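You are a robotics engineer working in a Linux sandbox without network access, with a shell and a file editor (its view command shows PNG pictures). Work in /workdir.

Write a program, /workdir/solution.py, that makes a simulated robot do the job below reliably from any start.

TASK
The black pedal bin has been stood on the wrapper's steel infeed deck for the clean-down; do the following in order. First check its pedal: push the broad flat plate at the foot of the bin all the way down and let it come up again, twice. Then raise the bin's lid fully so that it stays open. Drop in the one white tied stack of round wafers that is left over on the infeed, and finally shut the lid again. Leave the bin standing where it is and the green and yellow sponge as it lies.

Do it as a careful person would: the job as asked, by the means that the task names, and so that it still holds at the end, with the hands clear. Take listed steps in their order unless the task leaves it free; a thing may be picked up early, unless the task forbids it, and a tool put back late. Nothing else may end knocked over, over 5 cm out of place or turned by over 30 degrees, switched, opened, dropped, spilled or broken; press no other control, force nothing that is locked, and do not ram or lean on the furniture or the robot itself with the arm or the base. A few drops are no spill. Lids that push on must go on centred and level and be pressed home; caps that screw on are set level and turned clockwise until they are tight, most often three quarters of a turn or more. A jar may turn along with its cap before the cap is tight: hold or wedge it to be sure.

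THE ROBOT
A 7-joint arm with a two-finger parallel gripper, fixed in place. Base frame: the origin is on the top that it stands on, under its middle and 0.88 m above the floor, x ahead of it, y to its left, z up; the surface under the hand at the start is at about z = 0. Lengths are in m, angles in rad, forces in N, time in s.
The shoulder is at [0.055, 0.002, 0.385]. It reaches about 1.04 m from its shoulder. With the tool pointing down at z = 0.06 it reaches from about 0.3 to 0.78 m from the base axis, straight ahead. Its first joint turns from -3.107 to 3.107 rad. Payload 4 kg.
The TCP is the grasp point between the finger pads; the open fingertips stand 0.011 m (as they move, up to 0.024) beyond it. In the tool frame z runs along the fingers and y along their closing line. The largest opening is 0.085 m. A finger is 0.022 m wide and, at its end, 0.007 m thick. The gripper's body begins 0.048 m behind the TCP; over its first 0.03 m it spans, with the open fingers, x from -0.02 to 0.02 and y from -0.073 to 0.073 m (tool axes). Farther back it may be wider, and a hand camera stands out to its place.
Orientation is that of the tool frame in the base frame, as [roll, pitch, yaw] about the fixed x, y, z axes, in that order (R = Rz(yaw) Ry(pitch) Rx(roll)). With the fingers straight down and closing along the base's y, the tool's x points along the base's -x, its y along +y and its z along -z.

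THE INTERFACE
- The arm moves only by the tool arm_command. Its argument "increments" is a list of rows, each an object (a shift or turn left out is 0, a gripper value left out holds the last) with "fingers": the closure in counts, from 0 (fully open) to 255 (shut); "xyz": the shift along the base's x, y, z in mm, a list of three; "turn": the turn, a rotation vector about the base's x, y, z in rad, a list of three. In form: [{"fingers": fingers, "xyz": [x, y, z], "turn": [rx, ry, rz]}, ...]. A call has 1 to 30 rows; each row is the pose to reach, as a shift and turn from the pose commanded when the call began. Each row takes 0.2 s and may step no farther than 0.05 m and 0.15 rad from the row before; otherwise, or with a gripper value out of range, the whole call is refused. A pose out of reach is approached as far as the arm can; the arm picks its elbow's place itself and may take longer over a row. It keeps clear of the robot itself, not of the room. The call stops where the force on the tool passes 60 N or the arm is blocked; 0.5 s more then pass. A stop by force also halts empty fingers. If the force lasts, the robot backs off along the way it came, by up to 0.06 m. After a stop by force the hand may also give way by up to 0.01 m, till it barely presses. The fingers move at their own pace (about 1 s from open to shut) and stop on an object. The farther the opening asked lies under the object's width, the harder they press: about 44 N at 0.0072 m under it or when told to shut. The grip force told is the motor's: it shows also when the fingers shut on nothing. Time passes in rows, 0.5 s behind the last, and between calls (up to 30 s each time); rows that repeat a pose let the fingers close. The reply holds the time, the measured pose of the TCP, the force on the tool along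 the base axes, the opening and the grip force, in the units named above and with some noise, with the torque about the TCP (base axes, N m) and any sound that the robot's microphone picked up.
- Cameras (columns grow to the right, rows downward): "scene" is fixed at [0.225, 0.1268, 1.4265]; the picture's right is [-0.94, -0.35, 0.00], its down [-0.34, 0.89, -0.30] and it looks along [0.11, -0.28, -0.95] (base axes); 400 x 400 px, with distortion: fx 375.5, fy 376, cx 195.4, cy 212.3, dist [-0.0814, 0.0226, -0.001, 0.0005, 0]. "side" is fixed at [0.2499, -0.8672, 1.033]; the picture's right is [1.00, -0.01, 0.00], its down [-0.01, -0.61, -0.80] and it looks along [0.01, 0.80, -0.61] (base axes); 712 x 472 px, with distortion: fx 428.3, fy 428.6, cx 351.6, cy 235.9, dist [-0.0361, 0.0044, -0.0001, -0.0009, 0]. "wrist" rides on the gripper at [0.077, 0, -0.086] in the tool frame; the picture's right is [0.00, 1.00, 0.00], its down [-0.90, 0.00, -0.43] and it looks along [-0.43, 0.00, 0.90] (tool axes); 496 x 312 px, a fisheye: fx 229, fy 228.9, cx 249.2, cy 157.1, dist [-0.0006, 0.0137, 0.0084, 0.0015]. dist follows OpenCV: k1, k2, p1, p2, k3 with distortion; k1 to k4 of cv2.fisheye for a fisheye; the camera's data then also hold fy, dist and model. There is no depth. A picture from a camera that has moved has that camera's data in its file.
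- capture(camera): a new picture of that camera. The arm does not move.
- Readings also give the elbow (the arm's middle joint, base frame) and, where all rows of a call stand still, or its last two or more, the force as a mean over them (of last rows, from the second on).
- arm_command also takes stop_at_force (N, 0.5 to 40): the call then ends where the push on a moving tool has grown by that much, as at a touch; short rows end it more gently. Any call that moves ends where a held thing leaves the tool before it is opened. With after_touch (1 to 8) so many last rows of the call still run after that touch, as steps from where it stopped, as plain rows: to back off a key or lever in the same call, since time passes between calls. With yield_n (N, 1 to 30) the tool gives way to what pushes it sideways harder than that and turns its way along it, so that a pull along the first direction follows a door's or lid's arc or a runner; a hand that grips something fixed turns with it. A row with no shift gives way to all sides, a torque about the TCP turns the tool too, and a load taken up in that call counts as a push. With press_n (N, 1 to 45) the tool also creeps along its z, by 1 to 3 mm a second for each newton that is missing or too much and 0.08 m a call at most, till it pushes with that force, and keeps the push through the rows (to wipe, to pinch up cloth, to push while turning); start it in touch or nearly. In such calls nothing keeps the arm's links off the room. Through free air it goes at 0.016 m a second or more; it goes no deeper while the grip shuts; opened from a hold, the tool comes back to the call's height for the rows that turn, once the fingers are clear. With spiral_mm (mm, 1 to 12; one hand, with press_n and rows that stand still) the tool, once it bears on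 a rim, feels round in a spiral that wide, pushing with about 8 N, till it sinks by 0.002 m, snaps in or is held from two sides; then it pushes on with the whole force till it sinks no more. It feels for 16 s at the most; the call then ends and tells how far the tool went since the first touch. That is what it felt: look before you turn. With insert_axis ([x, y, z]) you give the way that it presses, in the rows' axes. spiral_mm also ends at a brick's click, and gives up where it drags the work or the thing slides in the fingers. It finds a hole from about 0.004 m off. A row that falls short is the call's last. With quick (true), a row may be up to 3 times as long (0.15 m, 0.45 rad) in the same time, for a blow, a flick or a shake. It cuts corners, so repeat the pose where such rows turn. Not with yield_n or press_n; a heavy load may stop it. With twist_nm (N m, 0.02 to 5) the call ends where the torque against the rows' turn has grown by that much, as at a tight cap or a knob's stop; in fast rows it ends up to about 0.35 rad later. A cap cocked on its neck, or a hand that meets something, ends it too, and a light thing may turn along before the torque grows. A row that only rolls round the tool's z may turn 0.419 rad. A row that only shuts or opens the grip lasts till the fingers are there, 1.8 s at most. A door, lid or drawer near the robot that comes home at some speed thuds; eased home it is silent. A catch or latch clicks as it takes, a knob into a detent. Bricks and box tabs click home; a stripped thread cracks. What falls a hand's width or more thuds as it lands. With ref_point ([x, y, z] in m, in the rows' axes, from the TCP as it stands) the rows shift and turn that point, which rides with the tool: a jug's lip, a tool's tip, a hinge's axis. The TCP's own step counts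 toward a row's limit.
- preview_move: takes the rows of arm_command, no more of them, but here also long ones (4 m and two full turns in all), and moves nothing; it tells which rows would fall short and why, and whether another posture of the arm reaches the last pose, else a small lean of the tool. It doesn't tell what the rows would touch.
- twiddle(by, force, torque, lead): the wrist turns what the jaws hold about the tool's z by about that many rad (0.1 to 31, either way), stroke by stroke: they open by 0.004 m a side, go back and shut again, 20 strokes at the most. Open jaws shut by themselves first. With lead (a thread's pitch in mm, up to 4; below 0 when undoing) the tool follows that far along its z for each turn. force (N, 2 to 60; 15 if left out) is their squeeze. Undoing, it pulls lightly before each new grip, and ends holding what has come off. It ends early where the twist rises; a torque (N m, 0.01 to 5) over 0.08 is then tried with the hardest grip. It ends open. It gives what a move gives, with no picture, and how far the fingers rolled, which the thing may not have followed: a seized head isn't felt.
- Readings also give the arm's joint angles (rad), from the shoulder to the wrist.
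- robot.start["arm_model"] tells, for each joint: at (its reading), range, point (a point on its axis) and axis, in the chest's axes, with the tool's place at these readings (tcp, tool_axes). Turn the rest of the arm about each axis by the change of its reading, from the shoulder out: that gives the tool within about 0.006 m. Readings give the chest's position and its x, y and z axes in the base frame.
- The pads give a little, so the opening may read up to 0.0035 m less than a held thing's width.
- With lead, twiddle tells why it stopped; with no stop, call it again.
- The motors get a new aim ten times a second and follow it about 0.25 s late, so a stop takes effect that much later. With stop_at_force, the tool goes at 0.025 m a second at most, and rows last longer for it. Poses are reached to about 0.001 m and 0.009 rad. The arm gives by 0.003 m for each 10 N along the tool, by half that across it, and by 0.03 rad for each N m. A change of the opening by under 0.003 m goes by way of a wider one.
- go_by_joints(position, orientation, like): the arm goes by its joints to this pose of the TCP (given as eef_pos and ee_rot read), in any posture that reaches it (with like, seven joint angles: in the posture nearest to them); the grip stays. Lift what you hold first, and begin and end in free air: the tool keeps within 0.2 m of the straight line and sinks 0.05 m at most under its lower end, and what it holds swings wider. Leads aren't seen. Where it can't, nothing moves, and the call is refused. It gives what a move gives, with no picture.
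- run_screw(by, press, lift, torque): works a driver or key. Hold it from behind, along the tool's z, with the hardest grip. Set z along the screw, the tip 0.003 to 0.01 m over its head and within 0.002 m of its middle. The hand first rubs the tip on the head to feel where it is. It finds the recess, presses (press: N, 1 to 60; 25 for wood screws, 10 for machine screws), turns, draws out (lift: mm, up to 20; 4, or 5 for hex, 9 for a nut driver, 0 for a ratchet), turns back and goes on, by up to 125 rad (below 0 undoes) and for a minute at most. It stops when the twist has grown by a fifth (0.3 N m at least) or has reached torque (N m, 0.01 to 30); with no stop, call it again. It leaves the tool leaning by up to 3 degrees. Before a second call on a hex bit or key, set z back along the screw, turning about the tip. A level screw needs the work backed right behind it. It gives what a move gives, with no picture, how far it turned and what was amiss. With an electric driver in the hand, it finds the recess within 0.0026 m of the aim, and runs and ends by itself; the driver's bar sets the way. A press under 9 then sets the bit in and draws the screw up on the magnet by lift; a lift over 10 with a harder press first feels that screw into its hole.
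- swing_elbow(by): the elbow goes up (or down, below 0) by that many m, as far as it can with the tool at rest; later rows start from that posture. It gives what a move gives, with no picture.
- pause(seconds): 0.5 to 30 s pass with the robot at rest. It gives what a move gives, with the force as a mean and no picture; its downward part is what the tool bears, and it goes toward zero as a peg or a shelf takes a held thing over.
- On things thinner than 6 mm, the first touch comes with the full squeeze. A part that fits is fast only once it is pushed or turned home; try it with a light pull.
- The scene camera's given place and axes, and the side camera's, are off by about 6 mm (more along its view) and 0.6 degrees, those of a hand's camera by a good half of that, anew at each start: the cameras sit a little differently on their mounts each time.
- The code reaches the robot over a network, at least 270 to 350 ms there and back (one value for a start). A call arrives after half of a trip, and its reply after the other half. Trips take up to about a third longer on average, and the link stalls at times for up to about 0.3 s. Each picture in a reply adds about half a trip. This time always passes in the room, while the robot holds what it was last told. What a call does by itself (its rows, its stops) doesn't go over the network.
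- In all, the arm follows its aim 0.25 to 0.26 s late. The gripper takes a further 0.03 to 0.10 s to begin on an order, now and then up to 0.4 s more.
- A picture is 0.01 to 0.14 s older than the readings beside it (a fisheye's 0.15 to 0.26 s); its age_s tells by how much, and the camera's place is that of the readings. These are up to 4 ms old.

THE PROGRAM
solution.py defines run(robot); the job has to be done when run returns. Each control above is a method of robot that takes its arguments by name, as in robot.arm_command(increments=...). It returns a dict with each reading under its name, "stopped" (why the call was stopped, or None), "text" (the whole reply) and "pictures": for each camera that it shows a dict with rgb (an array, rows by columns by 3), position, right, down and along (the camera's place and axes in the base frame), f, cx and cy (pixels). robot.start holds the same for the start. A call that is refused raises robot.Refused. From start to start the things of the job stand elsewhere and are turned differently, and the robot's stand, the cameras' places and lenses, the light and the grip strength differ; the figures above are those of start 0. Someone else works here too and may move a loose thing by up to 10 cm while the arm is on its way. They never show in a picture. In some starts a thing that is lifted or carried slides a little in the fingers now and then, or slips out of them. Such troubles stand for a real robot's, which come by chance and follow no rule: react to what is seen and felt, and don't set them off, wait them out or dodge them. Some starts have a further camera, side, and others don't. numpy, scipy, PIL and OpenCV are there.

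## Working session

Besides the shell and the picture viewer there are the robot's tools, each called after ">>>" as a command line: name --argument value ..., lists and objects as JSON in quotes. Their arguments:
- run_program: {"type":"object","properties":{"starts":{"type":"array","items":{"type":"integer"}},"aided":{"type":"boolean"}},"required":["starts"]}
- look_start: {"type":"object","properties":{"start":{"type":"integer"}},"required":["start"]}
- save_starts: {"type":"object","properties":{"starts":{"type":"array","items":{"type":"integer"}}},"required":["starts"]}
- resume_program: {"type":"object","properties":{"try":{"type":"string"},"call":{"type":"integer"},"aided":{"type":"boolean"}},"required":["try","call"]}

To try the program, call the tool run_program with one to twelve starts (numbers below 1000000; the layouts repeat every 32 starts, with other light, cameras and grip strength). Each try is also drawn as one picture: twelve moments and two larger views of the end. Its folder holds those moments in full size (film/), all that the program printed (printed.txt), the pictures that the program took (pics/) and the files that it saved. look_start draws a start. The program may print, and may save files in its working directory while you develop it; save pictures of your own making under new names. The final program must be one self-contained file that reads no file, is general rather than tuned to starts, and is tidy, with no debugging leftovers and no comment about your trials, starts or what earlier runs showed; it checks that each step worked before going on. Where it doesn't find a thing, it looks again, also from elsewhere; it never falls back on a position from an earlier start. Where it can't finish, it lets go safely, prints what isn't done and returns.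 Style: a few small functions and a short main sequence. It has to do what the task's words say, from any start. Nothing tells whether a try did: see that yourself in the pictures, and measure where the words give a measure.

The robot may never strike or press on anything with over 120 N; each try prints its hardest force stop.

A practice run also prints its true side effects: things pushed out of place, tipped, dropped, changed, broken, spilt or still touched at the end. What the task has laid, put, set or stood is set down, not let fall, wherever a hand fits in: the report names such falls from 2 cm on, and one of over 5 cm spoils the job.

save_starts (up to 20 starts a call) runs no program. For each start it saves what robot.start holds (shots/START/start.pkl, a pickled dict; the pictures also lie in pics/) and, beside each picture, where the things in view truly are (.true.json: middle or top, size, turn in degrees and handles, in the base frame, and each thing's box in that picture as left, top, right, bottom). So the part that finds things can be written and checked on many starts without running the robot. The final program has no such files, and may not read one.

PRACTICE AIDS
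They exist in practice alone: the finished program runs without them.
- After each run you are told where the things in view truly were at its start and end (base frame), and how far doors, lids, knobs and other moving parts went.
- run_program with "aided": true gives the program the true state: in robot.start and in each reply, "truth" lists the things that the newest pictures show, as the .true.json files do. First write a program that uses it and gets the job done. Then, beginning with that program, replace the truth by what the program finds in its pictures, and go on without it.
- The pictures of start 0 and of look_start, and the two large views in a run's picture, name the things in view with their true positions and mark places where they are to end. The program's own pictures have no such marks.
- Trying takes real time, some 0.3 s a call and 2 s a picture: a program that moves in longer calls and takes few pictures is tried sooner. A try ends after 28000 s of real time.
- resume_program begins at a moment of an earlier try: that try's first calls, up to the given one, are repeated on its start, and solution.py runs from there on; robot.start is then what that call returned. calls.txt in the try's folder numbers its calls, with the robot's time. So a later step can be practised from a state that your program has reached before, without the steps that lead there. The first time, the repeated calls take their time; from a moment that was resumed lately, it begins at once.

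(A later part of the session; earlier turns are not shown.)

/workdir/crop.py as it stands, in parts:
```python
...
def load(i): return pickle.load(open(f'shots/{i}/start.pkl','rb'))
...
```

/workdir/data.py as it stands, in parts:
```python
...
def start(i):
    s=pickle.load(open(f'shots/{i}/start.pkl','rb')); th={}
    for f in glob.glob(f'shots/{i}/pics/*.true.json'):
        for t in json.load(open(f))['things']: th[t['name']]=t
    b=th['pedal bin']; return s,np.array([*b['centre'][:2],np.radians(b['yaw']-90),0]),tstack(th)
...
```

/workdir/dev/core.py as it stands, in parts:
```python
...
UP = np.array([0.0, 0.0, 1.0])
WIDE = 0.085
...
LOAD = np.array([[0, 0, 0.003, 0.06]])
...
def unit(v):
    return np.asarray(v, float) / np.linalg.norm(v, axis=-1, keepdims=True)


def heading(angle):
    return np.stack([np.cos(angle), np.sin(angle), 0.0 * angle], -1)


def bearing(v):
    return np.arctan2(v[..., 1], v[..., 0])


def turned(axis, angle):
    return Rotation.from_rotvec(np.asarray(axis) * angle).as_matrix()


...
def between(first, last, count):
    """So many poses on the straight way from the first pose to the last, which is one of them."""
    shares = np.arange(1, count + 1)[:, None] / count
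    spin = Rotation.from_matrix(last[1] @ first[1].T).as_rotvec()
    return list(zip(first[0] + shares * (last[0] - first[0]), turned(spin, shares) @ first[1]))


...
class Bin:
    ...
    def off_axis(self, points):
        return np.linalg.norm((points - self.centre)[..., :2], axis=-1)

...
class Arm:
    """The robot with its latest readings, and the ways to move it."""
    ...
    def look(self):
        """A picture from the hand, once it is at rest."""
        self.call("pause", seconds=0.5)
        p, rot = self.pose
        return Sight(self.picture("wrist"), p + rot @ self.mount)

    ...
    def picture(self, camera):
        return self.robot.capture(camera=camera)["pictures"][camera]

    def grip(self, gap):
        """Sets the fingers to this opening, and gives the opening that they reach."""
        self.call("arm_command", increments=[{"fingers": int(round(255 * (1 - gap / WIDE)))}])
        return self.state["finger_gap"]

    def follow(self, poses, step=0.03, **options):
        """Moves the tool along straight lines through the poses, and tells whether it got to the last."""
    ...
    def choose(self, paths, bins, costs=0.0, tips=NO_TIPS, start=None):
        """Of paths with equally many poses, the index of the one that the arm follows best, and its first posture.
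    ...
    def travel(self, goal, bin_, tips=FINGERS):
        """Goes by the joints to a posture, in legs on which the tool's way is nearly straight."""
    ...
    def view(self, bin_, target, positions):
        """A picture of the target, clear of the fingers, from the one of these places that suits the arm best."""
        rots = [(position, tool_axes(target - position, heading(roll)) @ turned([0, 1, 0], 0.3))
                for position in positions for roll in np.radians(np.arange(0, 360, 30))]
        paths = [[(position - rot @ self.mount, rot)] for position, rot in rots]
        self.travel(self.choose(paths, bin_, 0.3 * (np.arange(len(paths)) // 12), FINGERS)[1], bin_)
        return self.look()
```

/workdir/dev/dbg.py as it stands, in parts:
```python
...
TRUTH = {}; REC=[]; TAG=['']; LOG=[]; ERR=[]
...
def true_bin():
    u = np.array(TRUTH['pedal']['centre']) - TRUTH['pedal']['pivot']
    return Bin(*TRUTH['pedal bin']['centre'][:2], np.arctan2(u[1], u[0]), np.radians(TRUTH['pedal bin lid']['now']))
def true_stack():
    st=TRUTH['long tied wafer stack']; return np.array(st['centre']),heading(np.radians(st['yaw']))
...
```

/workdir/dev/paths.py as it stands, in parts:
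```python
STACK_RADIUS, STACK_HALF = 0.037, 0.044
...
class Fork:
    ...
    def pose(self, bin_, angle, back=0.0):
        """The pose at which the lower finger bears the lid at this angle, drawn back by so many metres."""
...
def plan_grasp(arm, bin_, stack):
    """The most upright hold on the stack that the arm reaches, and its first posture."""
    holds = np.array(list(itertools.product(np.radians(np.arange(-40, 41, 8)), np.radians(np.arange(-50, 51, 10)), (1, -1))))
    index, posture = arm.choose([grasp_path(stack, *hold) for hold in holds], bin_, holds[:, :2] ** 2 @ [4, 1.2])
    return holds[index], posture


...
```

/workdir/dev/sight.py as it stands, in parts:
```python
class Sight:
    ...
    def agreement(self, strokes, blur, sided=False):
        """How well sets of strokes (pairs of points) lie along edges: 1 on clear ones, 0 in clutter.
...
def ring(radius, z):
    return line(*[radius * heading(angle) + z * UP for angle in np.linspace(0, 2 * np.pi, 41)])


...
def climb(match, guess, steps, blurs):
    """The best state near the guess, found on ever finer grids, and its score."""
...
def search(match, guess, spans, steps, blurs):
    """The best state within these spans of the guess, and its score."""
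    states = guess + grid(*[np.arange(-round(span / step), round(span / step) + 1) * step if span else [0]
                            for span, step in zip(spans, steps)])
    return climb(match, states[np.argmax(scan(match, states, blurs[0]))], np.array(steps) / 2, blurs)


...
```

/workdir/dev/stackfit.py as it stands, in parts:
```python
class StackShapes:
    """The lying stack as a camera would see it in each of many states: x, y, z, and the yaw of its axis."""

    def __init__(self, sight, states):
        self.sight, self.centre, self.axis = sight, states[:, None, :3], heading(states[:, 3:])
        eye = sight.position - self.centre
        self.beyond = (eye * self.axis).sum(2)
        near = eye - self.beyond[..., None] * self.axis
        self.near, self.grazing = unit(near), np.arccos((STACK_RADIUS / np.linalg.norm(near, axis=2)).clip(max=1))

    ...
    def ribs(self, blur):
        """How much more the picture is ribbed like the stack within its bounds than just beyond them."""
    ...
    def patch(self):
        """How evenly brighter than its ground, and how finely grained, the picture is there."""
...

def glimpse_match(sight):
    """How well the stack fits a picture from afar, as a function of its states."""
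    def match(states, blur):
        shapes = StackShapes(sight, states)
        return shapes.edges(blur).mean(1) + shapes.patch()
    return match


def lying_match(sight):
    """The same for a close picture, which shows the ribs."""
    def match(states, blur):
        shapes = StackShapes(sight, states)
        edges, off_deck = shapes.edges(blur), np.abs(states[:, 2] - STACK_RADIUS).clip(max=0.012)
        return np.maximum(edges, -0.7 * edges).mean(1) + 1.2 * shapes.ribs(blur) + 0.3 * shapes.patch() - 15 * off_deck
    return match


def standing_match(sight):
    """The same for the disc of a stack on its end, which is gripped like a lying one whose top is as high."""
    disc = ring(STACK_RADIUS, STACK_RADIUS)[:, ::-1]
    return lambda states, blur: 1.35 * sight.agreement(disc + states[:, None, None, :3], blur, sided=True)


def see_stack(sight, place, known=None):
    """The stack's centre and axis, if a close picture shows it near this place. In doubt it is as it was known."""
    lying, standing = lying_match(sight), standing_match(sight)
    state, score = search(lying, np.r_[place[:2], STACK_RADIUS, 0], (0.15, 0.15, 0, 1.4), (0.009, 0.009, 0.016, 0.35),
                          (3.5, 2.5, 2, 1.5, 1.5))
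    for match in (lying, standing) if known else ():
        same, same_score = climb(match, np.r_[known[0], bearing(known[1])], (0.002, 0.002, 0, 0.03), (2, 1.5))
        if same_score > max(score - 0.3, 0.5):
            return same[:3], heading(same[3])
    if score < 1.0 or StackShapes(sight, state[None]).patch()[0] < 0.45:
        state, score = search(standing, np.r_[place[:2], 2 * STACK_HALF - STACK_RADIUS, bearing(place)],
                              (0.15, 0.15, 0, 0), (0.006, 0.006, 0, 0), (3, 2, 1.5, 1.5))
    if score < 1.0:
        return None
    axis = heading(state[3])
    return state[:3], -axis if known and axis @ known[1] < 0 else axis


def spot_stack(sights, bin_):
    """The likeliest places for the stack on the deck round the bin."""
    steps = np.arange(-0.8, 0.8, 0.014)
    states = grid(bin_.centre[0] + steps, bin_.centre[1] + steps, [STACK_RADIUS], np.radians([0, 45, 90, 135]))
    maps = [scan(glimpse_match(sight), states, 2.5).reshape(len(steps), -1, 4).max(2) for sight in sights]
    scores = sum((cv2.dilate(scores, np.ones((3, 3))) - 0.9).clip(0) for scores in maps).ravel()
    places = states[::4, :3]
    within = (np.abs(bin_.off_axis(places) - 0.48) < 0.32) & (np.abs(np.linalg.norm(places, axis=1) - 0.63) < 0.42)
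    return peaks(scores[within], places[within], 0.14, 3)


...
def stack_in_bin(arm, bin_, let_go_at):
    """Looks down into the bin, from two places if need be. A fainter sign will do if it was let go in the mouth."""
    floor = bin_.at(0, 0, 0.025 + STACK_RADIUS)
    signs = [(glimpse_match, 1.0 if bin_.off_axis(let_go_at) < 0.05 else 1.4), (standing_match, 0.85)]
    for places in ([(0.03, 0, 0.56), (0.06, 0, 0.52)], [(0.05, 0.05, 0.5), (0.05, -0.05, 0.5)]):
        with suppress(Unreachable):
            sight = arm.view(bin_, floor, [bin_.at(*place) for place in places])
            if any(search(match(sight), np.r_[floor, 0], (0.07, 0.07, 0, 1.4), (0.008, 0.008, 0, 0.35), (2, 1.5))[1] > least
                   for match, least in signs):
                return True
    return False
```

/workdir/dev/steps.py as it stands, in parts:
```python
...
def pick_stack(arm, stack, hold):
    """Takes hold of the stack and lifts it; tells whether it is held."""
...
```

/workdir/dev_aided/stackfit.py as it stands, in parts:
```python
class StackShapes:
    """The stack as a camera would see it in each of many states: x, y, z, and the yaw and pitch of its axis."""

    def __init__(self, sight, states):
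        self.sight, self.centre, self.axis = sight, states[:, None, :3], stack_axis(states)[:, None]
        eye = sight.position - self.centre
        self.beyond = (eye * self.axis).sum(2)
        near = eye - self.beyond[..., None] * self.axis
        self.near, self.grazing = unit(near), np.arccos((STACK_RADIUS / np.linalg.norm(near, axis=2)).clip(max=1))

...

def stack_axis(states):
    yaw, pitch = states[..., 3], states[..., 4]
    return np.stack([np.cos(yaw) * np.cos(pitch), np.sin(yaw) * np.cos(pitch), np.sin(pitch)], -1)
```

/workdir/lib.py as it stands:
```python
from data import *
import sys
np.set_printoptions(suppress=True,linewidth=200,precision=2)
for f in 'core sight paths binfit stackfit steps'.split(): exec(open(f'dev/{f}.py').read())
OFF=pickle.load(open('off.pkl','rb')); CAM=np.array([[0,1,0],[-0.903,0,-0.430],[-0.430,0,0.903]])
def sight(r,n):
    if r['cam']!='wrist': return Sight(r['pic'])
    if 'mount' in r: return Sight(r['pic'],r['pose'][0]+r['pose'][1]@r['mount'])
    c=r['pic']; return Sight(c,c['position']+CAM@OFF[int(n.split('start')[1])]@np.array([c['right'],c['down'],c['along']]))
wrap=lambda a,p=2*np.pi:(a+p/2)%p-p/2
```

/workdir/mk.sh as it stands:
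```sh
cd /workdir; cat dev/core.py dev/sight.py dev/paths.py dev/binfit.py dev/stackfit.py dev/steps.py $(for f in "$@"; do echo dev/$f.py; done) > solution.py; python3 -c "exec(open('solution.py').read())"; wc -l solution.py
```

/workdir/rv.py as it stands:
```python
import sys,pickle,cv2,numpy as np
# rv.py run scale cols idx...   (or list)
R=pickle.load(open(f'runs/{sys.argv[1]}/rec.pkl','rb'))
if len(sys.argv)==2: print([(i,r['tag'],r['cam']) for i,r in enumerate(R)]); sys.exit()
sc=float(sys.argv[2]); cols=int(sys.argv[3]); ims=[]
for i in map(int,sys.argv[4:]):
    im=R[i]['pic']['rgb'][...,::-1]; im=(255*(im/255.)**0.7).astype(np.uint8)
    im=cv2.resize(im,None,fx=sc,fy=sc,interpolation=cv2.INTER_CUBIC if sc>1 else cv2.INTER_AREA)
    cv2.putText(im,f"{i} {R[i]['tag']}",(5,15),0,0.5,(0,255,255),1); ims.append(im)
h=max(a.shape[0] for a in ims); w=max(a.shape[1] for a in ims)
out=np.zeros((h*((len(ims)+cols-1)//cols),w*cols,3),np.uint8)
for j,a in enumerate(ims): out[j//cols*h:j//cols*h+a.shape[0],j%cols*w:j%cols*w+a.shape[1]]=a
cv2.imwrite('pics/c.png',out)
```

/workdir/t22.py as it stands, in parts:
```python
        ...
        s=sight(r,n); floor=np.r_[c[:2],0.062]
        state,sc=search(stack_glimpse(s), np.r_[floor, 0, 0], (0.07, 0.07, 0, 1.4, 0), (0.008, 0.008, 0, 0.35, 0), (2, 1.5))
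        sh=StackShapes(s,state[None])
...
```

>>> run_program --starts '[64,67,72]' --aided true

```text
start 64: the program ran to its end; ended at 103 s after 47 calls; force stops 0; side effects: none; picture: runs/019_start64/film.png
truly, at the start (base frame, m): pedal middle [0.194, -0.302, 0.039], turned to -0.0 degrees (shut 0.0, open 6.0); pedal bin lid middle [0.327, -0.235, 0.363], turned to -0.0 degrees (shut 0.0, open 94.0); long tied wafer stack middle [0.689, 0.188, 0.037], turned -5.0 degrees; pedal bin middle [0.328, -0.235, 0.173], turned -63.0 degrees
truly, at the end (base frame, m): pedal middle [0.194, -0.302, 0.039], turned to -0.0 degrees (shut 0.0, open 6.0); pedal bin lid middle [0.327, -0.235, 0.363], turned to -0.0 degrees (shut 0.0, open 94.0); long tied wafer stack middle [0.536, 0.147, 0.082], turned 5.0 degrees; pedal bin middle [0.328, -0.235, 0.173], turned -63.0 degrees; chain pusher middle [0.449, 0.117, 0.002], slid to -0.0 (shut -0.104, open 0.004); chain pusher middle [0.297, 0.269, 0.002], slid to -0.0 (shut -0.104, open 0.004); chain pusher middle [0.601, -0.035, 0.002], slid to -0.0 (shut -0.104, open 0.004); chain carrier middle [0.536, 0.036, -0.086], slid to 0.0 (shut -0.793, open 1.32); sliding guide rail middle [0.576, -0.113, 0.023], slid to 0.0 (shut 0.0, open 0.03); sponge middle [0.191, -0.021, 0.016]; chain carrier middle [0.232, 0.34, -0.086], slid to 0.0 (shut -0.363, open 1.749)
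truly, parts that move: pedal turns from 0 (shut) to 6 (open) degrees: -0 at the start, -0 to -0 on the way, -0 at the end; pedal bin lid turns from 0 (shut) to 94 (open) degrees: -0 at the start, -0 to -0 on the way, -0 at the end; sliding guide rail slides from 0 (shut) to 30 (open) mm: 0 at the start, 0 to 0 on the way, 0 at the end; chain pusher slides from -104 (shut) to 4 (open) mm: -0 at the start, -0 to -0 on the way, -0 at the end; chain carrier slides from -1008 (shut) to 1104 (open) mm: 0 at the start, 0 to 0 on the way, 0 at the end; chain carrier slides from -793 (shut) to 1320 (open) mm: 0 at the start, 0 to 0 on the way, 0 at the end; chain carrier slides from -363 (shut) to 1749 (open) mm: 0 at the start, 0 to 0 on the way, 0 at the end
 picked after 1 [0. 0.]
drop 5 0.089 -> across 0.083 z 0.082 yaw 50 foot/top [0.045, 0.119] FAILED the stack does not stay where it was seen
picks 1 rolls 0 swings 0 presses 0 see_bin 1 see_stack 9 lost 0 thuds 0 refused 0 [0.1 0.6 0.2 0. ] [14.9  4.3 45.   5. ]

start 67: the program ran to its end; ended at 155 s after 75 calls; force stops 0; side effects: none; picture: runs/019_start67/film.png
truly, at the start (base frame, m): pedal middle [0.165, 0.463, 0.039], turned to -0.0 degrees (shut 0.0, open 6.0); pedal bin lid middle [0.313, 0.484, 0.363], turned to -0.0 degrees (shut 0.0, open 94.0); long tied wafer stack middle [0.788, 0.175, 0.037], turned 86.0 degrees; pedal bin middle [0.314, 0.484, 0.173], turned -82.0 degrees
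truly, at the end (base frame, m): pedal middle [0.165, 0.463, 0.039], turned to -0.0 degrees (shut 0.0, open 6.0); pedal bin lid middle [0.313, 0.484, 0.363], turned to -0.0 degrees (shut 0.0, open 94.0); long tied wafer stack middle [0.607, 0.259, 0.062], turned 135.0 degrees; pedal bin middle [0.314, 0.484, 0.173], turned -82.0 degrees; chain pusher middle [0.718, 0.365, 0.002], slid to -0.0 (shut -0.104, open 0.004); chain pusher middle [0.87, 0.517, 0.002], slid to -0.0 (shut -0.104, open 0.004); chain carrier middle [0.721, 0.361, -0.086], slid to 0.0 (shut -0.675, open 1.438); chain carrier middle [0.789, 0.429, -0.086], slid to 0.0 (shut -0.578, open 1.534); sponge middle [0.58, 0.622, 0.016]; chain pusher middle [0.566, 0.212, 0.002], slid to -0.0 (shut -0.104, open 0.004); chain carrier middle [0.637, 0.277, -0.086], slid to 0.0 (shut -0.793, open 1.32); sliding guide rail middle [0.488, 0.237, 0.023], slid to 0.0 (shut 0.0, open 0.03); chain carrier middle [0.873, 0.513, -0.086], slid to 0.0 (shut -0.46, open 1.653); chain carrier middle [0.941, 0.581, -0.086], slid to 0.0 (shut -0.363, open 1.749)
truly, parts that move: pedal turns from 0 (shut) to 6 (open) degrees: -0 at the start, -0 to -0 on the way, -0 at the end; pedal bin lid turns from 0 (shut) to 94 (open) degrees: -0 at the start, -0 to -0 on the way, -0 at the end; chain pusher slides from -104 (shut) to 4 (open) mm: -0 at the start, -0 to -0 on the way, -0 at the end; sliding guide rail slides from 0 (shut) to 30 (open) mm: 0 at the start, 0 to 0 on the way, 0 at the end; chain carrier slides from -578 (shut) to 1534 (open) mm: 0 at the start, 0 to 0 on the way, 0 at the end; chain carrier slides from -890 (shut) to 1223 (open) mm: 0 at the start, 0 to 0 on the way, 0 at the end; chain carrier slides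 from -1008 (shut) to 1104 (open) mm: 0 at the start, 0 to 0 on the way, 0 at the end; chain carrier slides from -1104 (shut) to 1008 (open) mm: 0 at the start, 0 to 0 on the way, 0 at the end
 picked after 1 [-8.  0.]
drop 5 -0.026 -> across 0.176 z 0.038 yaw 40 foot/top [0.0, 0.075] picked after 1 [-8. 10.]
drop 8 -0.042 -> across -0.004 z 0.062 yaw -90 foot/top [-0.005, 0.129] FAILED the stack was not found
picks 2 rolls 0 swings 0 presses 0 see_bin 1 see_stack 11 lost 1 thuds 1 refused 0 [0.6 1.5 0.8 0. ] [0.8 1.4 1.  1.4]

start 72: the program ran to its end; ended at 97 s after 47 calls; force stops 0; side effects: none; picture: runs/019_start72/film.png
truly, at the start (base frame, m): pedal middle [0.657, -0.08, 0.039], turned to -0.0 degrees (shut 0.0, open 6.0); pedal bin lid middle [0.714, 0.058, 0.363], turned to -0.0 degrees (shut 0.0, open 94.0); long tied wafer stack middle [0.586, 0.519, 0.037], turned -31.0 degrees; pedal bin middle [0.714, 0.059, 0.173], turned -22.0 degrees
truly, at the end (base frame, m): pedal middle [0.657, -0.08, 0.039], turned to -0.0 degrees (shut 0.0, open 6.0); pedal bin lid middle [0.714, 0.058, 0.363], turned to -0.0 degrees (shut 0.0, open 94.0); long tied wafer stack middle [0.542, 0.343, 0.078], turned -54.0 degrees; pedal bin middle [0.714, 0.059, 0.173], turned -22.0 degrees; chain pusher middle [0.32, 0.35, 0.002], slid to -0.0 (shut -0.104, open 0.004); chain carrier middle [0.438, 0.354, -0.086], slid to 0.0 (shut -0.578, open 1.534); chain pusher middle [0.75, 0.35, 0.002], slid to -0.0 (shut -0.104, open 0.004); chain carrier middle [0.653, 0.354, -0.086], slid to 0.0 (shut -0.793, open 1.32); chain pusher middle [0.653, 0.35, -0.098], slid to -0.0 (shut -0.004, open 0.104); sliding guide rail middle [0.787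, 0.277, 0.023], slid to 0.0 (shut 0.0, open 0.03); chain carrier middle [0.32, 0.354, -0.086], slid to 0.0 (shut -0.46, open 1.653); sponge middle [0.45, 0.07, 0.016]; chain carrier middle [0.75, 0.354, -0.086], slid to 0.0 (shut -0.89, open 1.223); chain carrier middle [0.223, 0.354, -0.086], slid to 0.0 (shut -0.363, open 1.749); chain pusher middle [0.223, 0.35, -0.098], slid to -0.0 (shut -0.004, open 0.104)
truly, parts that move: pedal turns from 0 (shut) to 6 (open) degrees: -0 at the start, -0 to -0 on the way, -0 at the end; pedal bin lid turns from 0 (shut) to 94 (open) degrees: -0 at the start, -0 to -0 on the way, -0 at the end; chain pusher slides from -104 (shut) to 4 (open) mm: -0 at the start, -0 to -0 on the way, -0 at the end; chain carrier slides from -578 (shut) to 1534 (open) mm: 0 at the start, 0 to 0 on the way, 0 at the end; sliding guide rail slides from 0 (shut) to 30 (open) mm: 0 at the start, 0 to 0 on the way, 0 at the end; chain carrier slides from -363 (shut) to 1749 (open) mm: 0 at the start, 0 to 0 on the way, 0 at the end; chain carrier slides from -793 (shut) to 1320 (open) mm: 0 at the start, 0 to 0 on the way, 0 at the end; chain carrier slides from -890 (shut) to 1223 (open) mm: 0 at the start, 0 to 0 on the way, 0 at the end
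 picked after 1 [8. 0.]
drop 5 -0.014 -> across -0.007 z 0.078 yaw -54 foot/top [0.025, 0.13] FAILED the stack does not stay where it was seen
picks 1 rolls 0 swings 0 presses 0 see_bin 1 see_stack 9 lost 0 thuds 0 refused 0 [1.  2.8 0.4 0. ] [ 8.7 11.1 41.   3.9]
```

```bash
cd /workdir && python rv.py 019_start64 0.8 4 5 6 7 8; cp pics/c.png pics/a.png; python rv.py 019_start67 0.8 4 8 9 10 13; cp pics/c.png pics/b.png; python rv.py 019_start72 0.8 4 5 6 7 8; python -c "
import cv2,numpy as np
cv2.imwrite('pics/c.png',np.vstack([cv2.imread(f'pics/{x}.png')[:250,:1584] for x in 'abc']))"; python3 - <<'E'
import pickle
for n,i in (('64',6),('67',9),('72',6)):
    R=pickle.load(open(f'/workdir/runs/019_start{n}/rec.pkl','rb')); print(R[i]['truth']['long tied wafer stack'])
E
```

```text
{'name': 'long tied wafer stack', 'centre': [0.536, 0.147, 0.082], 'size': [0.088, 0.074, 0.074], 'yaw': 5.0, 'tilt': 0, 'foot_top_z': [0.045, 0.119]}
{'name': 'long tied wafer stack', 'centre': [0.607, 0.259, 0.062], 'size': [0.088, 0.074, 0.074], 'yaw': 135.0, 'tilt': 69, 'foot_top_z': [-0.005, 0.129]}
{'name': 'long tied wafer stack', 'centre': [0.542, 0.343, 0.078], 'size': [0.088, 0.074, 0.074], 'yaw': -54.0, 'tilt': 21, 'foot_top_z': [0.025, 0.13]}
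```

View /workdir/pics/c.png

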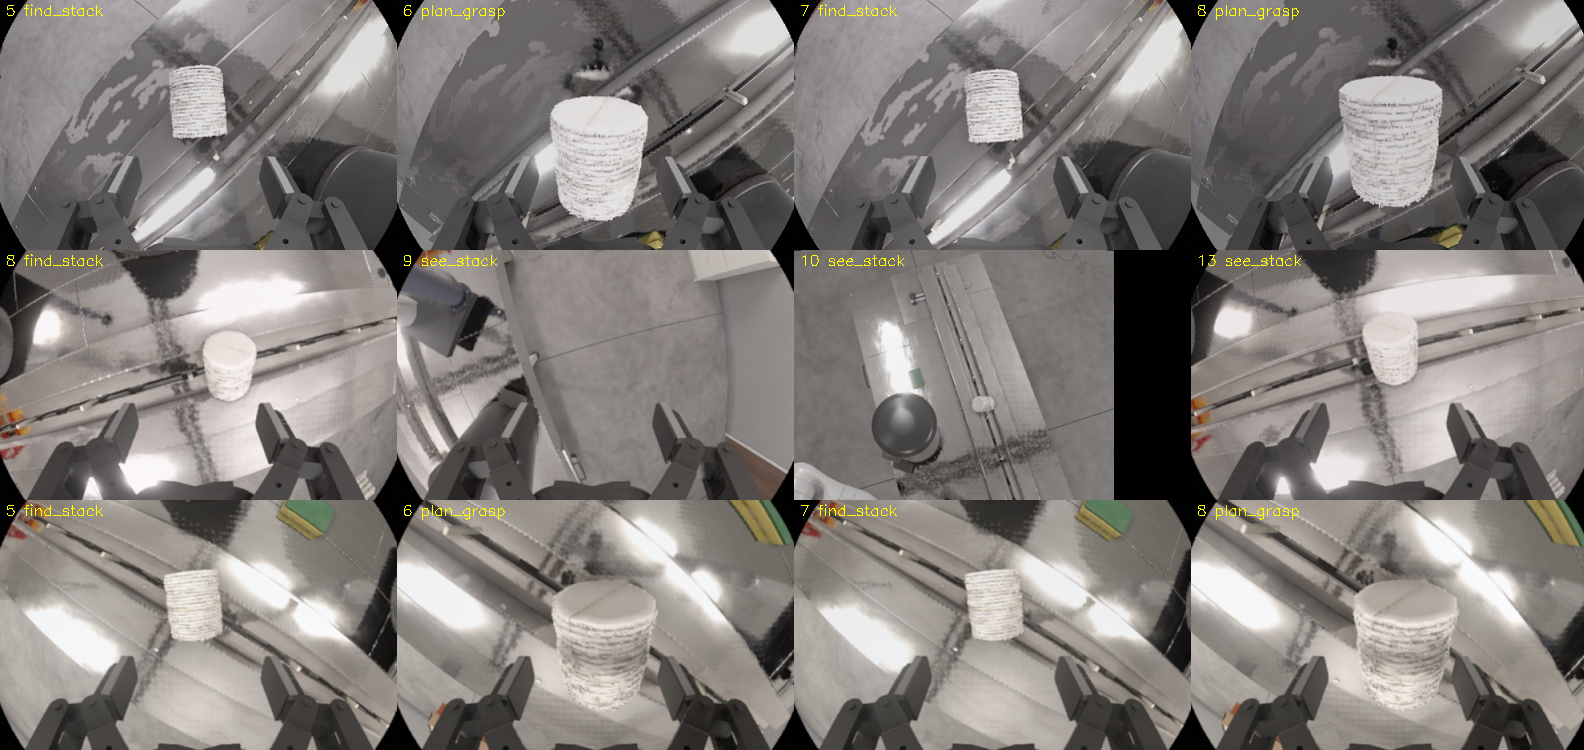

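```bash
cd /workdir && python3 - <<'E'
s=open('dev/stackfit.py').read()
s=s.replace('''The lying stack as a camera would see it in each of many states: x, y, z, and the yaw of its axis."""''','''The stack as a camera would see it in each of many states: x, y, z, and the yaw and pitch of its axis."""''')
s=s.replace("heading(states[:, 3:])","stack_axis(states)[:, None]")
s=s.replace('''def glimpse_match''','''def stack_axis(states):
    return np.cos(states[..., 4:]) * heading(states[..., 3]) + np.sin(states[..., 4:]) * UP


def glimpse_match''')
a=s.index("def lying_match"); b=s.index("def spot_stack")
s=s[:a]+'''def lying_match(sight):
    """The same for a close picture, which shows the ribs. Lying flat on the deck counts as likelier."""
    def match(states, blur):
        shapes = StackShapes(sight, states)
        edges = shapes.edges(blur)
        odd = np.minimum(15 * np.abs(states[:, 2] - STACK_RADIUS) + 0.6 * np.abs(states[:, 4]), 0.18)
        return np.maximum(edges, -0.7 * edges).mean(1) + 1.2 * shapes.ribs(blur) + 0.3 * shapes.patch() - odd
    return match


def standing_match(sight):
    """The same for the disc of a stack on its end, which is gripped like a lying one whose top is as high."""
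    disc = ring(STACK_RADIUS, STACK_RADIUS)[:, ::-1]
    return lambda states, blur: 1.35 * sight.agreement(disc + states[:, None, None, :3], blur, sided=True)


def fit_lying(sight, place):
    """The best state and score of a stack near this place, be it flat on the deck or caught on the guide rails."""
    match = lying_match(sight)
    fits = [search(match, np.r_[place[:2], z, 0, pitch], (0.15, 0.15, 0, 1.4, 0), (0.009, 0.009, 0.016, 0.35, 0.4 * (z > 0.04)),
                   (3.5, 2.5, 2, 1.5, 1.5)) for z, pitch in ((STACK_RADIUS, 0), (0.075, 0), (0.065, 0.7), (0.065, -0.7))]
    print([(f[0].round(3), round(f[1],2)) for f in fits]) if VERB else 0
    return max(fits, key=lambda fit: fit[1])


def see_stack(sight, place, known=None):
    """The stack's centre and axis, if a close picture shows it near this place. In doubt it is as it was known."""
    state, score = fit_lying(sight, place)
    for match in (lying_match, standing_match) if known else ():
        same, same_score = climb(match(sight), np.r_[known[0], bearing(known[1]), np.arcsin(known[1][2])],
                                 (0.002, 0.002, 0, 0.03, 0), (2, 1.5))
        if same_score > max(score - 0.3, 0.5):
            return same[:3], stack_axis(same)
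    if score < 1.0 or StackShapes(sight, state[None]).patch()[0] < 0.45:
        state, score = search(standing_match(sight), np.r_[place[:2], 2 * STACK_HALF - STACK_RADIUS, bearing(place), 0],
                              (0.15, 0.15, 0, 0, 0), (0.006, 0.006, 0, 0, 0), (3, 2, 1.5, 1.5))
    if score < 1.0:
        return None
    axis = stack_axis(state)
    return state[:3], -axis if known and axis @ known[1] < 0 else axis


'''+s[b:]
s=s.replace("np.radians([0, 45, 90, 135]))","np.radians([0, 45, 90, 135]), [0])")
s=s.replace("np.r_[floor, 0], (0.07, 0.07, 0, 1.4), (0.008, 0.008, 0, 0.35)","np.r_[floor, 0, 0], (0.07, 0.07, 0, 1.4, 0), (0.008, 0.008, 0, 0.35, 0)")
open('dev/stackfit.py','w').write(s)
E
cat > t26.py <<'E'
from lib import *
import time
VERB=1
for n,ii in (('019_start64',(5,6,8)),('019_start67',(8,13)),('019_start72',(5,6)),('011_start39',(4,5))):
    R=pickle.load(open(f'runs/{n}/rec.pkl','rb'))
    for i in ii:
        r=R[i]; st=r['truth']['long tied wafer stack']; t=time.time()
        print(n,i,st['centre'],np.radians(st['yaw']).round(2))
        g=see_stack(sight(r,n),np.array(st['centre'])+[0.013,-0.021,0])
        print('   err',g and (1000*(g[0]-st['centre'])).round(1),round(time.time()-t,1))
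E
sed -i 's/precision=2/precision=3/' lib.py; python t26.py | sed 's/np.float64//g; s/array//g; s/  */ /g'
```

```text
019_start64 5 [0.536, 0.147, 0.082] 0.09Traceback (most recent call last):
  File "/workdir/t26.py", line 9, in <module>
    g=see_stack(sight(r,n),np.array(st['centre'])+[0.013,-0.021,0])
  File "<string>", line 90, in see_stack
  File "<string>", line 84, in fit_lying
NameError: name 'VERB' is not defined
```

```bash
cd /workdir && sed -i 's/^import time/import time,lib/; s/^VERB=1/lib.VERB=1/' t26.py; python t26.py | sed 's/np.float64//g; s/array//g; s/  */ /g'
```

```text
019_start64 5 [0.536, 0.147, 0.082] 0.09
[(([0.531, 0.144, 0.04 , 0.093, 0. ]), (1.53)), (([ 0.537, 0.147, 0.084, 0.083, -0.018]), (1.63)), (([ 0.535, 0.147, 0.085, 0.083, -0.059]), (1.63)), (([ 0.535, 0.147, 0.085, 0.082, -0.051]), (1.63))]
 err [-0.7 0.4 3. ] 4.1
019_start64 6 [0.536, 0.147, 0.082] 0.09
[(([ 0.438, 0.137, 0.037, -0.591, 0. ]), (0.68)), (([0.525, 0.146, 0.096, 0.094, 0.573]), (1.4)), (([ 0.455, 0.152, 0.045, -0.175, 0.749]), (1.36)), (([ 0.635, 0.017, 0.078, -1.4 , -0.622]), (0.69))]
 err [-10.8 -0.6 14.1] 4.5
019_start64 8 [0.536, 0.147, 0.082] 0.09
[(([0.473, 0.146, 0.036, 0.819, 0. ]), (0.65)), (([ 0.537, 0.148, 0.083, 0.068, -0.021]), (1.28)), (([0.431, 0.046, 0.061, 0.7 , 0.7 ]), (0.84)), (([ 0.666, 0.04 , 0.05 , -1.05 , -1.074]), (0.95))]
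 err [0.6 0.5 1.2] 4.5
019_start67 8 [0.607, 0.259, 0.062] 2.36
[(([ 0.608, 0.265, 0.037, -1.364, 0. ]), (0.49)), (([ 0.718, 0.128, 0.094, -0.582, -0.681]), (1.09)), (([ 0.608, 0.264, 0.058, -1.802, 0.835]), (0.64)), (([ 0.621, 0.241, 0.039, -0.459, -1.254]), (1.63))]
 err [ 13.8 -18.3 -22.6] 4.0
019_start67 13 [0.607, 0.259, 0.062] 2.36
[(([ 0.612, 0.246, 0.037, -1.095, 0. ]), (0.7)), (([0.72 , 0.157, 0.088, 0.823, 0.11 ]), (0.39)), (([ 0.461, 0.262, 0.07 , -0.416, 1.1 ]), (0.92)), (([ 0.618, 0.245, 0.064, -0.839, -1.35 ]), (1.79))]
 err [ 10.6 -13.7 2.1] 4.2
019_start72 5 [0.542, 0.343, 0.078] -0.94
[(([ 0.551, 0.341, 0.037, -0.943, 0. ]), (1.42)), (([ 0.543, 0.341, 0.081, -0.959, 0.191]), (1.44)), (([ 0.543, 0.341, 0.079, -0.943, 0.109]), (1.44)), (([ 0.543, 0.35 , 0.064, -0.783, -0.406]), (1.27))]
 err [ 1. -1.7 3.3] 3.9
019_start72 6 [0.542, 0.343, 0.078] -0.94
[(([ 0.457, 0.411, 0.037, -0.052, 0. ]), (0.66)), (([ 0.532, 0.359, 0.083, -0.916, 0.65 ]), (0.98)), (([ 0.487, 0.403, 0.05 , -1.05 , 0.7 ]), (1.09)), (([ 0.544, 0.366, 0.078, 1.225, -0.7 ]), (0.73))]
 err [-55.2 60. -27.8] 4.1
011_start39 4 [0.381, 0.584, 0.037] -2.11
[(([0.382, 0.585, 0.038, 1.05 , 0. ]), (1.76)), (([0.382, 0.586, 0.038, 1.05 , 0. ]), (1.76)), (([0.382, 0.585, 0.038, 1.05 , 0.002]), (1.76)), (([ 0.389, 0.597, 0.055, 0.858, -1.225]), (1.39))]
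 err [1.3 1.6 0.6] 4.6
011_start39 5 [0.381, 0.584, 0.037] -2.11
[(([0.382, 0.585, 0.037, 1.05 , 0. ]), (1.32)), (([0.374, 0.598, 0.074, 0.105, 0.65 ]), (0.87)), (([0.376, 0.598, 0.073, 0.107, 0.573]), (0.88)), (([ 0.384, 0.589, 0.047, 0.839, -1.006]), (0.92))]
 err [1.3 0.8 0. ] 4.2
```

```bash
cd /workdir && cat > dev/drops2.py <<'E'


VERB = 0
def _drops(robot):
    arm = Arm(robot)
    rng = np.random.default_rng(int(robot.start['pictures']['scene']['rgb'].sum()))
    arm.picture('scene'); bin_ = true_bin(); place = None; tries = 0
    for _ in range(9):
        if place is not None and not tries:
            place = np.r_[place[:2], STACK_RADIUS]; TAG[0] = 'A'
            first = arm.view(bin_, place, [place - back * unit(place * [1, 1, 0]) + height * UP for height in (0.3, 0.45) for back in (0.03, 0.1, 0.17)]); TAG[0] = 'B'
            arm.view(bin_, place, [first.position + 0.12 * heading(bearing(place) + a) for a in (np.pi, 2, -2)])
        arm.picture('scene'); REC.pop(); st = TRUTH['long tied wafer stack']; stack = true_stack()
        if stack[0][2] < 0: return
        if st['foot_top_z'][1]-st['foot_top_z'][0] > 0.115: stack = (stack[0]+0.014*UP, stack[1])
        hold, posture = plan_grasp(arm, bin_, stack); arm.travel(posture, bin_); TAG[0] = 'C'; arm.look(); tries += 1
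        if np.linalg.norm(true_stack()[0]-st['centre']) > 0.01: continue
        if pick_stack(arm, stack, hold):
            print(' picked after', tries, np.degrees(hold[:2]).round(), arm.state['finger_gap']); tries = 0
            rail = TRUTH['sliding guide rail']; across = -unit(rail['axis']); along = np.cross(UP, across); lane = np.array(rail['centre'])*[1,1,0] + 0.073*across
            for k in range(50):
                d = rng.uniform(-0.11, 0.11); goal = lane + along*((stack[0]-lane)@along + rng.uniform(-0.12,0.12)) + d*across + 0.14*UP
                rot = turned(UP, rng.uniform(-0.8,0.8)) @ arm.pose[1]
                if bin_.off_axis(goal) < 0.3 or np.linalg.norm(goal) > 0.85: continue
                with suppress(Unreachable):
                    arm.choose([between(arm.pose,(goal,rot),5)], bin_, 0, LOAD, arm.joints); break
            arm.follow([(goal, rot)], step=0.02); arm.grip(WIDE); arm.picture('scene'); REC.pop(); st = TRUTH['long tied wafer stack']
            print('drop', len(REC), 'across', round((st['centre']-lane)@across,3), 'z', st['centre'][2], 'yaw', round((st['yaw']-np.degrees(bearing(along))+90)%180-90), end='')
        arm.grip(WIDE); place = arm.pose[0]
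        if tries > 2: print(' stuck'); return
def _run(robot):
    try: _drops(robot)
    except Failed as e: print(' FAILED', e)
E
sh mk.sh dbg drops2
```

```text
983 solution.py
```

>>> run_program --starts '[96,98,99,104]' --aided true

```text
start 96: the program ran to its end; ended at 22 s after 10 calls; force stops 0; side effects: stack on the floor; picture: runs/020_start96/film.png
truly, at the start (base frame, m): pedal middle [0.194, -0.302, 0.039], turned to -0.0 degrees (shut 0.0, open 6.0); pedal bin lid middle [0.327, -0.235, 0.363], turned to -0.0 degrees (shut 0.0, open 94.0); long tied wafer stack middle [0.689, 0.188, 0.037], turned -5.0 degrees; pedal bin middle [0.328, -0.235, 0.173], turned -63.0 degrees
truly, at the end (base frame, m): pedal middle [0.194, -0.302, 0.039], turned to -0.0 degrees (shut 0.0, open 6.0); pedal bin lid middle [0.327, -0.235, 0.363], turned to -0.0 degrees (shut 0.0, open 94.0); long tied wafer stack middle [1.341, 0.492, -0.842], turned -58.0 degrees; pedal bin middle [0.328, -0.235, 0.173], turned -63.0 degrees; chain pusher middle [0.601, -0.035, 0.002], slid to -0.0 (shut -0.104, open 0.004); chain pusher middle [0.449, 0.117, 0.002], slid to -0.0 (shut -0.104, open 0.004); sliding guide rail middle [0.576, -0.113, 0.023], slid to 0.0 (shut 0.0, open 0.03); chain carrier middle [0.688, -0.116, -0.086], slid to 0.0 (shut -1.008, open 1.104); chain carrier middle [0.384, 0.188, -0.086], slid to 0.0 (shut -0.578, open 1.534); chain pusher middle [0.753, -0.187, 0.002], slid to -0.0 (shut -0.104, open 0.004); chain pusher middle [0.297, 0.269, 0.002], slid to -0.0 (shut -0.104, open 0.004); chain carrier middle [0.756, -0.184, -0.086], slid to 0.0 (shut -1.104, open 1.008)
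truly, parts that move: pedal turns from 0 (shut) to 6 (open) degrees: -0 at the start, -0 to -0 on the way, -0 at the end; pedal bin lid turns from 0 (shut) to 94 (open) degrees: -0 at the start, -0 to -0 on the way, -0 at the end; sliding guide rail slides from 0 (shut) to 30 (open) mm: 0 at the start, 0 to 0 on the way, 0 at the end; chain pusher slides from -104 (shut) to 4 (open) mm: -0 at the start, -0 to -0 on the way, -0 at the end; chain carrier slides from -1104 (shut) to 1008 (open) mm: 0 at the start, 0 to 0 on the way, 0 at the end; chain carrier slides from -1008 (shut) to 1104 (open) mm: 0 at the start, 0 to 0 on the way, 0 at the end; chain carrier slides from -1223 (shut) to 890 (open) mm: 0 at the start, 0 to 0 on the way, 0 at the end; chain carrier slides from -890 (shut) to 1223 (open) mm: 0 at the start, 0 to 0 on the way, 0 at the end
picks 0 rolls 0 swings 0 presses 0 see_bin 0 see_stack 0 lost 0 thuds 1 refused 0

start 98: the program ran to its end; ended at 108 s after 61 calls; force stops 0; side effects: none; picture: runs/020_start98/film.png
truly, at the start (base frame, m): pedal middle [0.41, 0.143, 0.039], turned to -0.0 degrees (shut 0.0, open 6.0); pedal bin lid middle [0.536, 0.064, 0.363], turned to -0.0 degrees (shut 0.0, open 94.0); long tied wafer stack middle [0.721, -0.503, 0.037], turned 16.0 degrees; pedal bin middle [0.537, 0.063, 0.173], turned -122.0 degrees
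truly, at the end (base frame, m): pedal middle [0.41, 0.143, 0.039], turned to -0.0 degrees (shut 0.0, open 6.0); pedal bin lid middle [0.536, 0.064, 0.363], turned to -0.0 degrees (shut 0.0, open 94.0); long tied wafer stack middle [0.622, -0.3, 0.037], turned 0.0 degrees; pedal bin middle [0.537, 0.063, 0.173], turned -122.0 degrees; sliding guide rail middle [0.663, -0.227, 0.023], slid to 0.0 (shut 0.0, open 0.03); chain pusher middle [0.701, -0.3, 0.002], slid to -0.0 (shut -0.104, open 0.004); chain pusher middle [0.486, -0.3, 0.002], slid to -0.0 (shut -0.104, open 0.004); chain carrier middle [0.582, -0.305, -0.086], slid to 0.0 (shut -1.008, open 1.104); chain pusher middle [0.582, -0.3, -0.098], slid to -0.0 (shut -0.004, open 0.104); chain carrier middle [0.486, -0.305, -0.086], slid to 0.0 (shut -1.104, open 1.008); chain carrier middle [0.797, -0.305, -0.086], slid to 0.0 (shut -0.793, open 1.32); chain pusher middle [0.916, -0.3, 0.002], slid to -0.0 (shut -0.104, open 0.004); chain carrier middle [0.367, -0.305, -0.086], slid to 0.0 (shut -1.223, open 0.89); chain pusher middle [0.367, -0.3, -0.098], slid to -0.0 (shut -0.004, open 0.104); chain carrier middle [0.916, -0.305, -0.086], slid to 0.0 (shut -0.675, open 1.438); chain pusher middle [0.271, -0.3, 0.002], slid to -0.0 (shut -0.104, open 0.004)
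truly, parts that move: pedal turns from 0 (shut) to 6 (open) degrees: -0 at the start, -0 to -0 on the way, -0 at the end; pedal bin lid turns from 0 (shut) to 94 (open) degrees: -0 at the start, -0 to -0 on the way, -0 at the end; chain pusher slides from -104 (shut) to 4 (open) mm: -0 at the start, -0 to -0 on the way, -0 at the end; sliding guide rail slides from 0 (shut) to 30 (open) mm: 0 at the start, 0 to 0 on the way, 0 at the end; chain carrier slides from -1008 (shut) to 1104 (open) mm: 0 at the start, 0 to 0 on the way, 0 at the end; chain carrier slides from -1104 (shut) to 1008 (open) mm: 0 at the start, 0 to 0 on the way, 0 at the end; chain carrier slides from -793 (shut) to 1320 (open) mm: 0 at the start, 0 to 0 on the way, 0 at the end; chain carrier slides from -1223 (shut) to 890 (open) mm: 0 at the start, 0 to 0 on the way, 0 at the end
 picked after 2 [ 0. 20.] 0.0745
drop 3 across 0.0 z 0.037 yaw 0 stuck
picks 4 rolls 3 swings 0 presses 0 see_bin 0 see_stack 0 lost 0 thuds 0 refused 0

start 99: the program ran to its end; ended at 127 s after 70 calls; force stops 0; side effects: none; picture: runs/020_start99/film.png
truly, at the start (base frame, m): pedal middle [0.165, 0.463, 0.039], turned to -0.0 degrees (shut 0.0, open 6.0); pedal bin lid middle [0.313, 0.484, 0.363], turned to -0.0 degrees (shut 0.0, open 94.0); long tied wafer stack middle [0.788, 0.175, 0.037], turned 86.0 degrees; pedal bin middle [0.314, 0.484, 0.173], turned -82.0 degrees
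truly, at the end (base frame, m): pedal middle [0.165, 0.463, 0.039], turned to -0.0 degrees (shut 0.0, open 6.0); pedal bin lid middle [0.313, 0.484, 0.363], turned to -0.0 degrees (shut 0.0, open 94.0); long tied wafer stack middle [0.67, 0.311, 0.044], turned 107.0 degrees; pedal bin middle [0.314, 0.484, 0.173], turned -82.0 degrees; chain pusher middle [0.718, 0.365, 0.002], slid to -0.0 (shut -0.104, open 0.004); chain pusher middle [0.566, 0.212, 0.002], slid to -0.0 (shut -0.104, open 0.004); sliding guide rail middle [0.488, 0.237, 0.023], slid to 0.0 (shut 0.0, open 0.03); chain carrier middle [0.721, 0.361, -0.086], slid to 0.0 (shut -0.675, open 1.438); chain carrier middle [0.569, 0.209, -0.086], slid to 0.0 (shut -0.89, open 1.223); chain carrier middle [0.789, 0.429, -0.086], slid to 0.0 (shut -0.578, open 1.534); chain pusher middle [0.87, 0.517, 0.002], slid to -0.0 (shut -0.104, open 0.004); chain carrier middle [0.485, 0.125, -0.086], slid to 0.0 (shut -1.008, open 1.104); sponge middle [0.58, 0.622, 0.016]; chain carrier middle [0.873, 0.513, -0.086], slid to 0.0 (shut -0.46, open 1.653); chain pusher middle [0.414, 0.06, 0.002], slid to -0.0 (shut -0.104, open 0.004); chain carrier middle [0.417, 0.057, -0.086], slid to 0.0 (shut -1.104, open 1.008)
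truly, parts that move: pedal turns from 0 (shut) to 6 (open) degrees: -0 at the start, -0 to -0 on the way, -0 at the end; pedal bin lid turns from 0 (shut) to 94 (open) degrees: -0 at the start, -0 to -0 on the way, -0 at the end; chain pusher slides from -104 (shut) to 4 (open) mm: -0 at the start, -0 to -0 on the way, -0 at the end; chain carrier slides from -675 (shut) to 1438 (open) mm: 0 at the start, 0 to 0 on the way, 0 at the end; chain carrier slides from -890 (shut) to 1223 (open) mm: 0 at the start, 0 to 0 on the way, 0 at the end; sliding guide rail slides from 0 (shut) to 30 (open) mm: 0 at the start, 0 to 0 on the way, 0 at the end; chain carrier slides from -1008 (shut) to 1104 (open) mm: 0 at the start, 0 to 0 on the way, 0 at the end; chain carrier slides from -460 (shut) to 1653 (open) mm: 0 at the start, 0 to 0 on the way, 0 at the end
 picked after 1 [-8. 10.] 0.075
drop 2 across 0.08 z 0.083 yaw 46 picked after 1 [ 0. 10.] 0.0742
drop 5 across 0.002 z 0.044 yaw 60 stuck
picks 5 rolls 0 swings 0 presses 0 see_bin 0 see_stack 0 lost 0 thuds 0 refused 0

start 104: the program ran to its end; ended at 151 s after 77 calls; force stops 0; side effects: crumb was pushed out of place; picture: runs/020_start104/film.png
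truly, at the start (base frame, m): pedal middle [0.657, -0.08, 0.039], turned to -0.0 degrees (shut 0.0, open 6.0); pedal bin lid middle [0.714, 0.058, 0.363], turned to -0.0 degrees (shut 0.0, open 94.0); long tied wafer stack middle [0.586, 0.519, 0.037], turned -31.0 degrees; pedal bin middle [0.714, 0.059, 0.173], turned -22.0 degrees
truly, at the end (base frame, m): pedal middle [0.657, -0.08, 0.039], turned to -0.0 degrees (shut 0.0, open 6.0); pedal bin lid middle [0.714, 0.058, 0.363], turned to -0.0 degrees (shut 0.0, open 94.0); long tied wafer stack middle [0.576, 0.353, 0.044], turned 18.0 degrees; pedal bin middle [0.714, 0.059, 0.173], turned -22.0 degrees; wafer crumb middle [0.61, 0.515, 0.001], turned -112.0 degrees; chain pusher middle [0.75, 0.35, 0.002], slid to -0.0 (shut -0.104, open 0.004); sliding guide rail middle [0.787, 0.277, 0.023], slid to 0.0 (shut 0.0, open 0.03); chain pusher middle [0.32, 0.35, 0.002], slid to -0.0 (shut -0.104, open 0.004); sponge middle [0.45, 0.07, 0.016]; chain carrier middle [0.868, 0.354, -0.086], slid to 0.0 (shut -1.008, open 1.104); chain pusher middle [0.965, 0.35, 0.002], slid to -0.0 (shut -0.104, open 0.004)
truly, parts that move: pedal turns from 0 (shut) to 6 (open) degrees: -0 at the start, -0 to -0 on the way, -0 at the end; pedal bin lid turns from 0 (shut) to 94 (open) degrees: -0 at the start, -0 to -0 on the way, -0 at the end; sliding guide rail slides from 0 (shut) to 30 (open) mm: 0 at the start, 0 to 0 on the way, 0 at the end; chain pusher slides from -104 (shut) to 4 (open) mm: -0 at the start, -0 to -0 on the way, -0 at the end; chain carrier slides from -675 (shut) to 1438 (open) mm: 0 at the start, 0 to 0 on the way, -0 at the end; chain carrier slides from -793 (shut) to 1320 (open) mm: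 0 at the start, 0 to 0 on the way, 0 at the end; chain carrier slides from -578 (shut) to 1534 (open) mm: 0 at the start, 0 to 0 on the way, 0 at the end; chain carrier slides from -460 (shut) to 1653 (open) mm: 0 at the start, 0 to 0 on the way, 0 at the end
 picked after 1 [8. 0.] 0.0748
drop 2 across 0.065 z 0.083 yaw -13 picked after 1 [0. 0.] 0.0746
drop 5 across -0.001 z 0.047 yaw 31 stuck
picks 5 rolls 3 swings 0 presses 0 see_bin 0 see_stack 0 lost 0 thuds 0 refused 0
```

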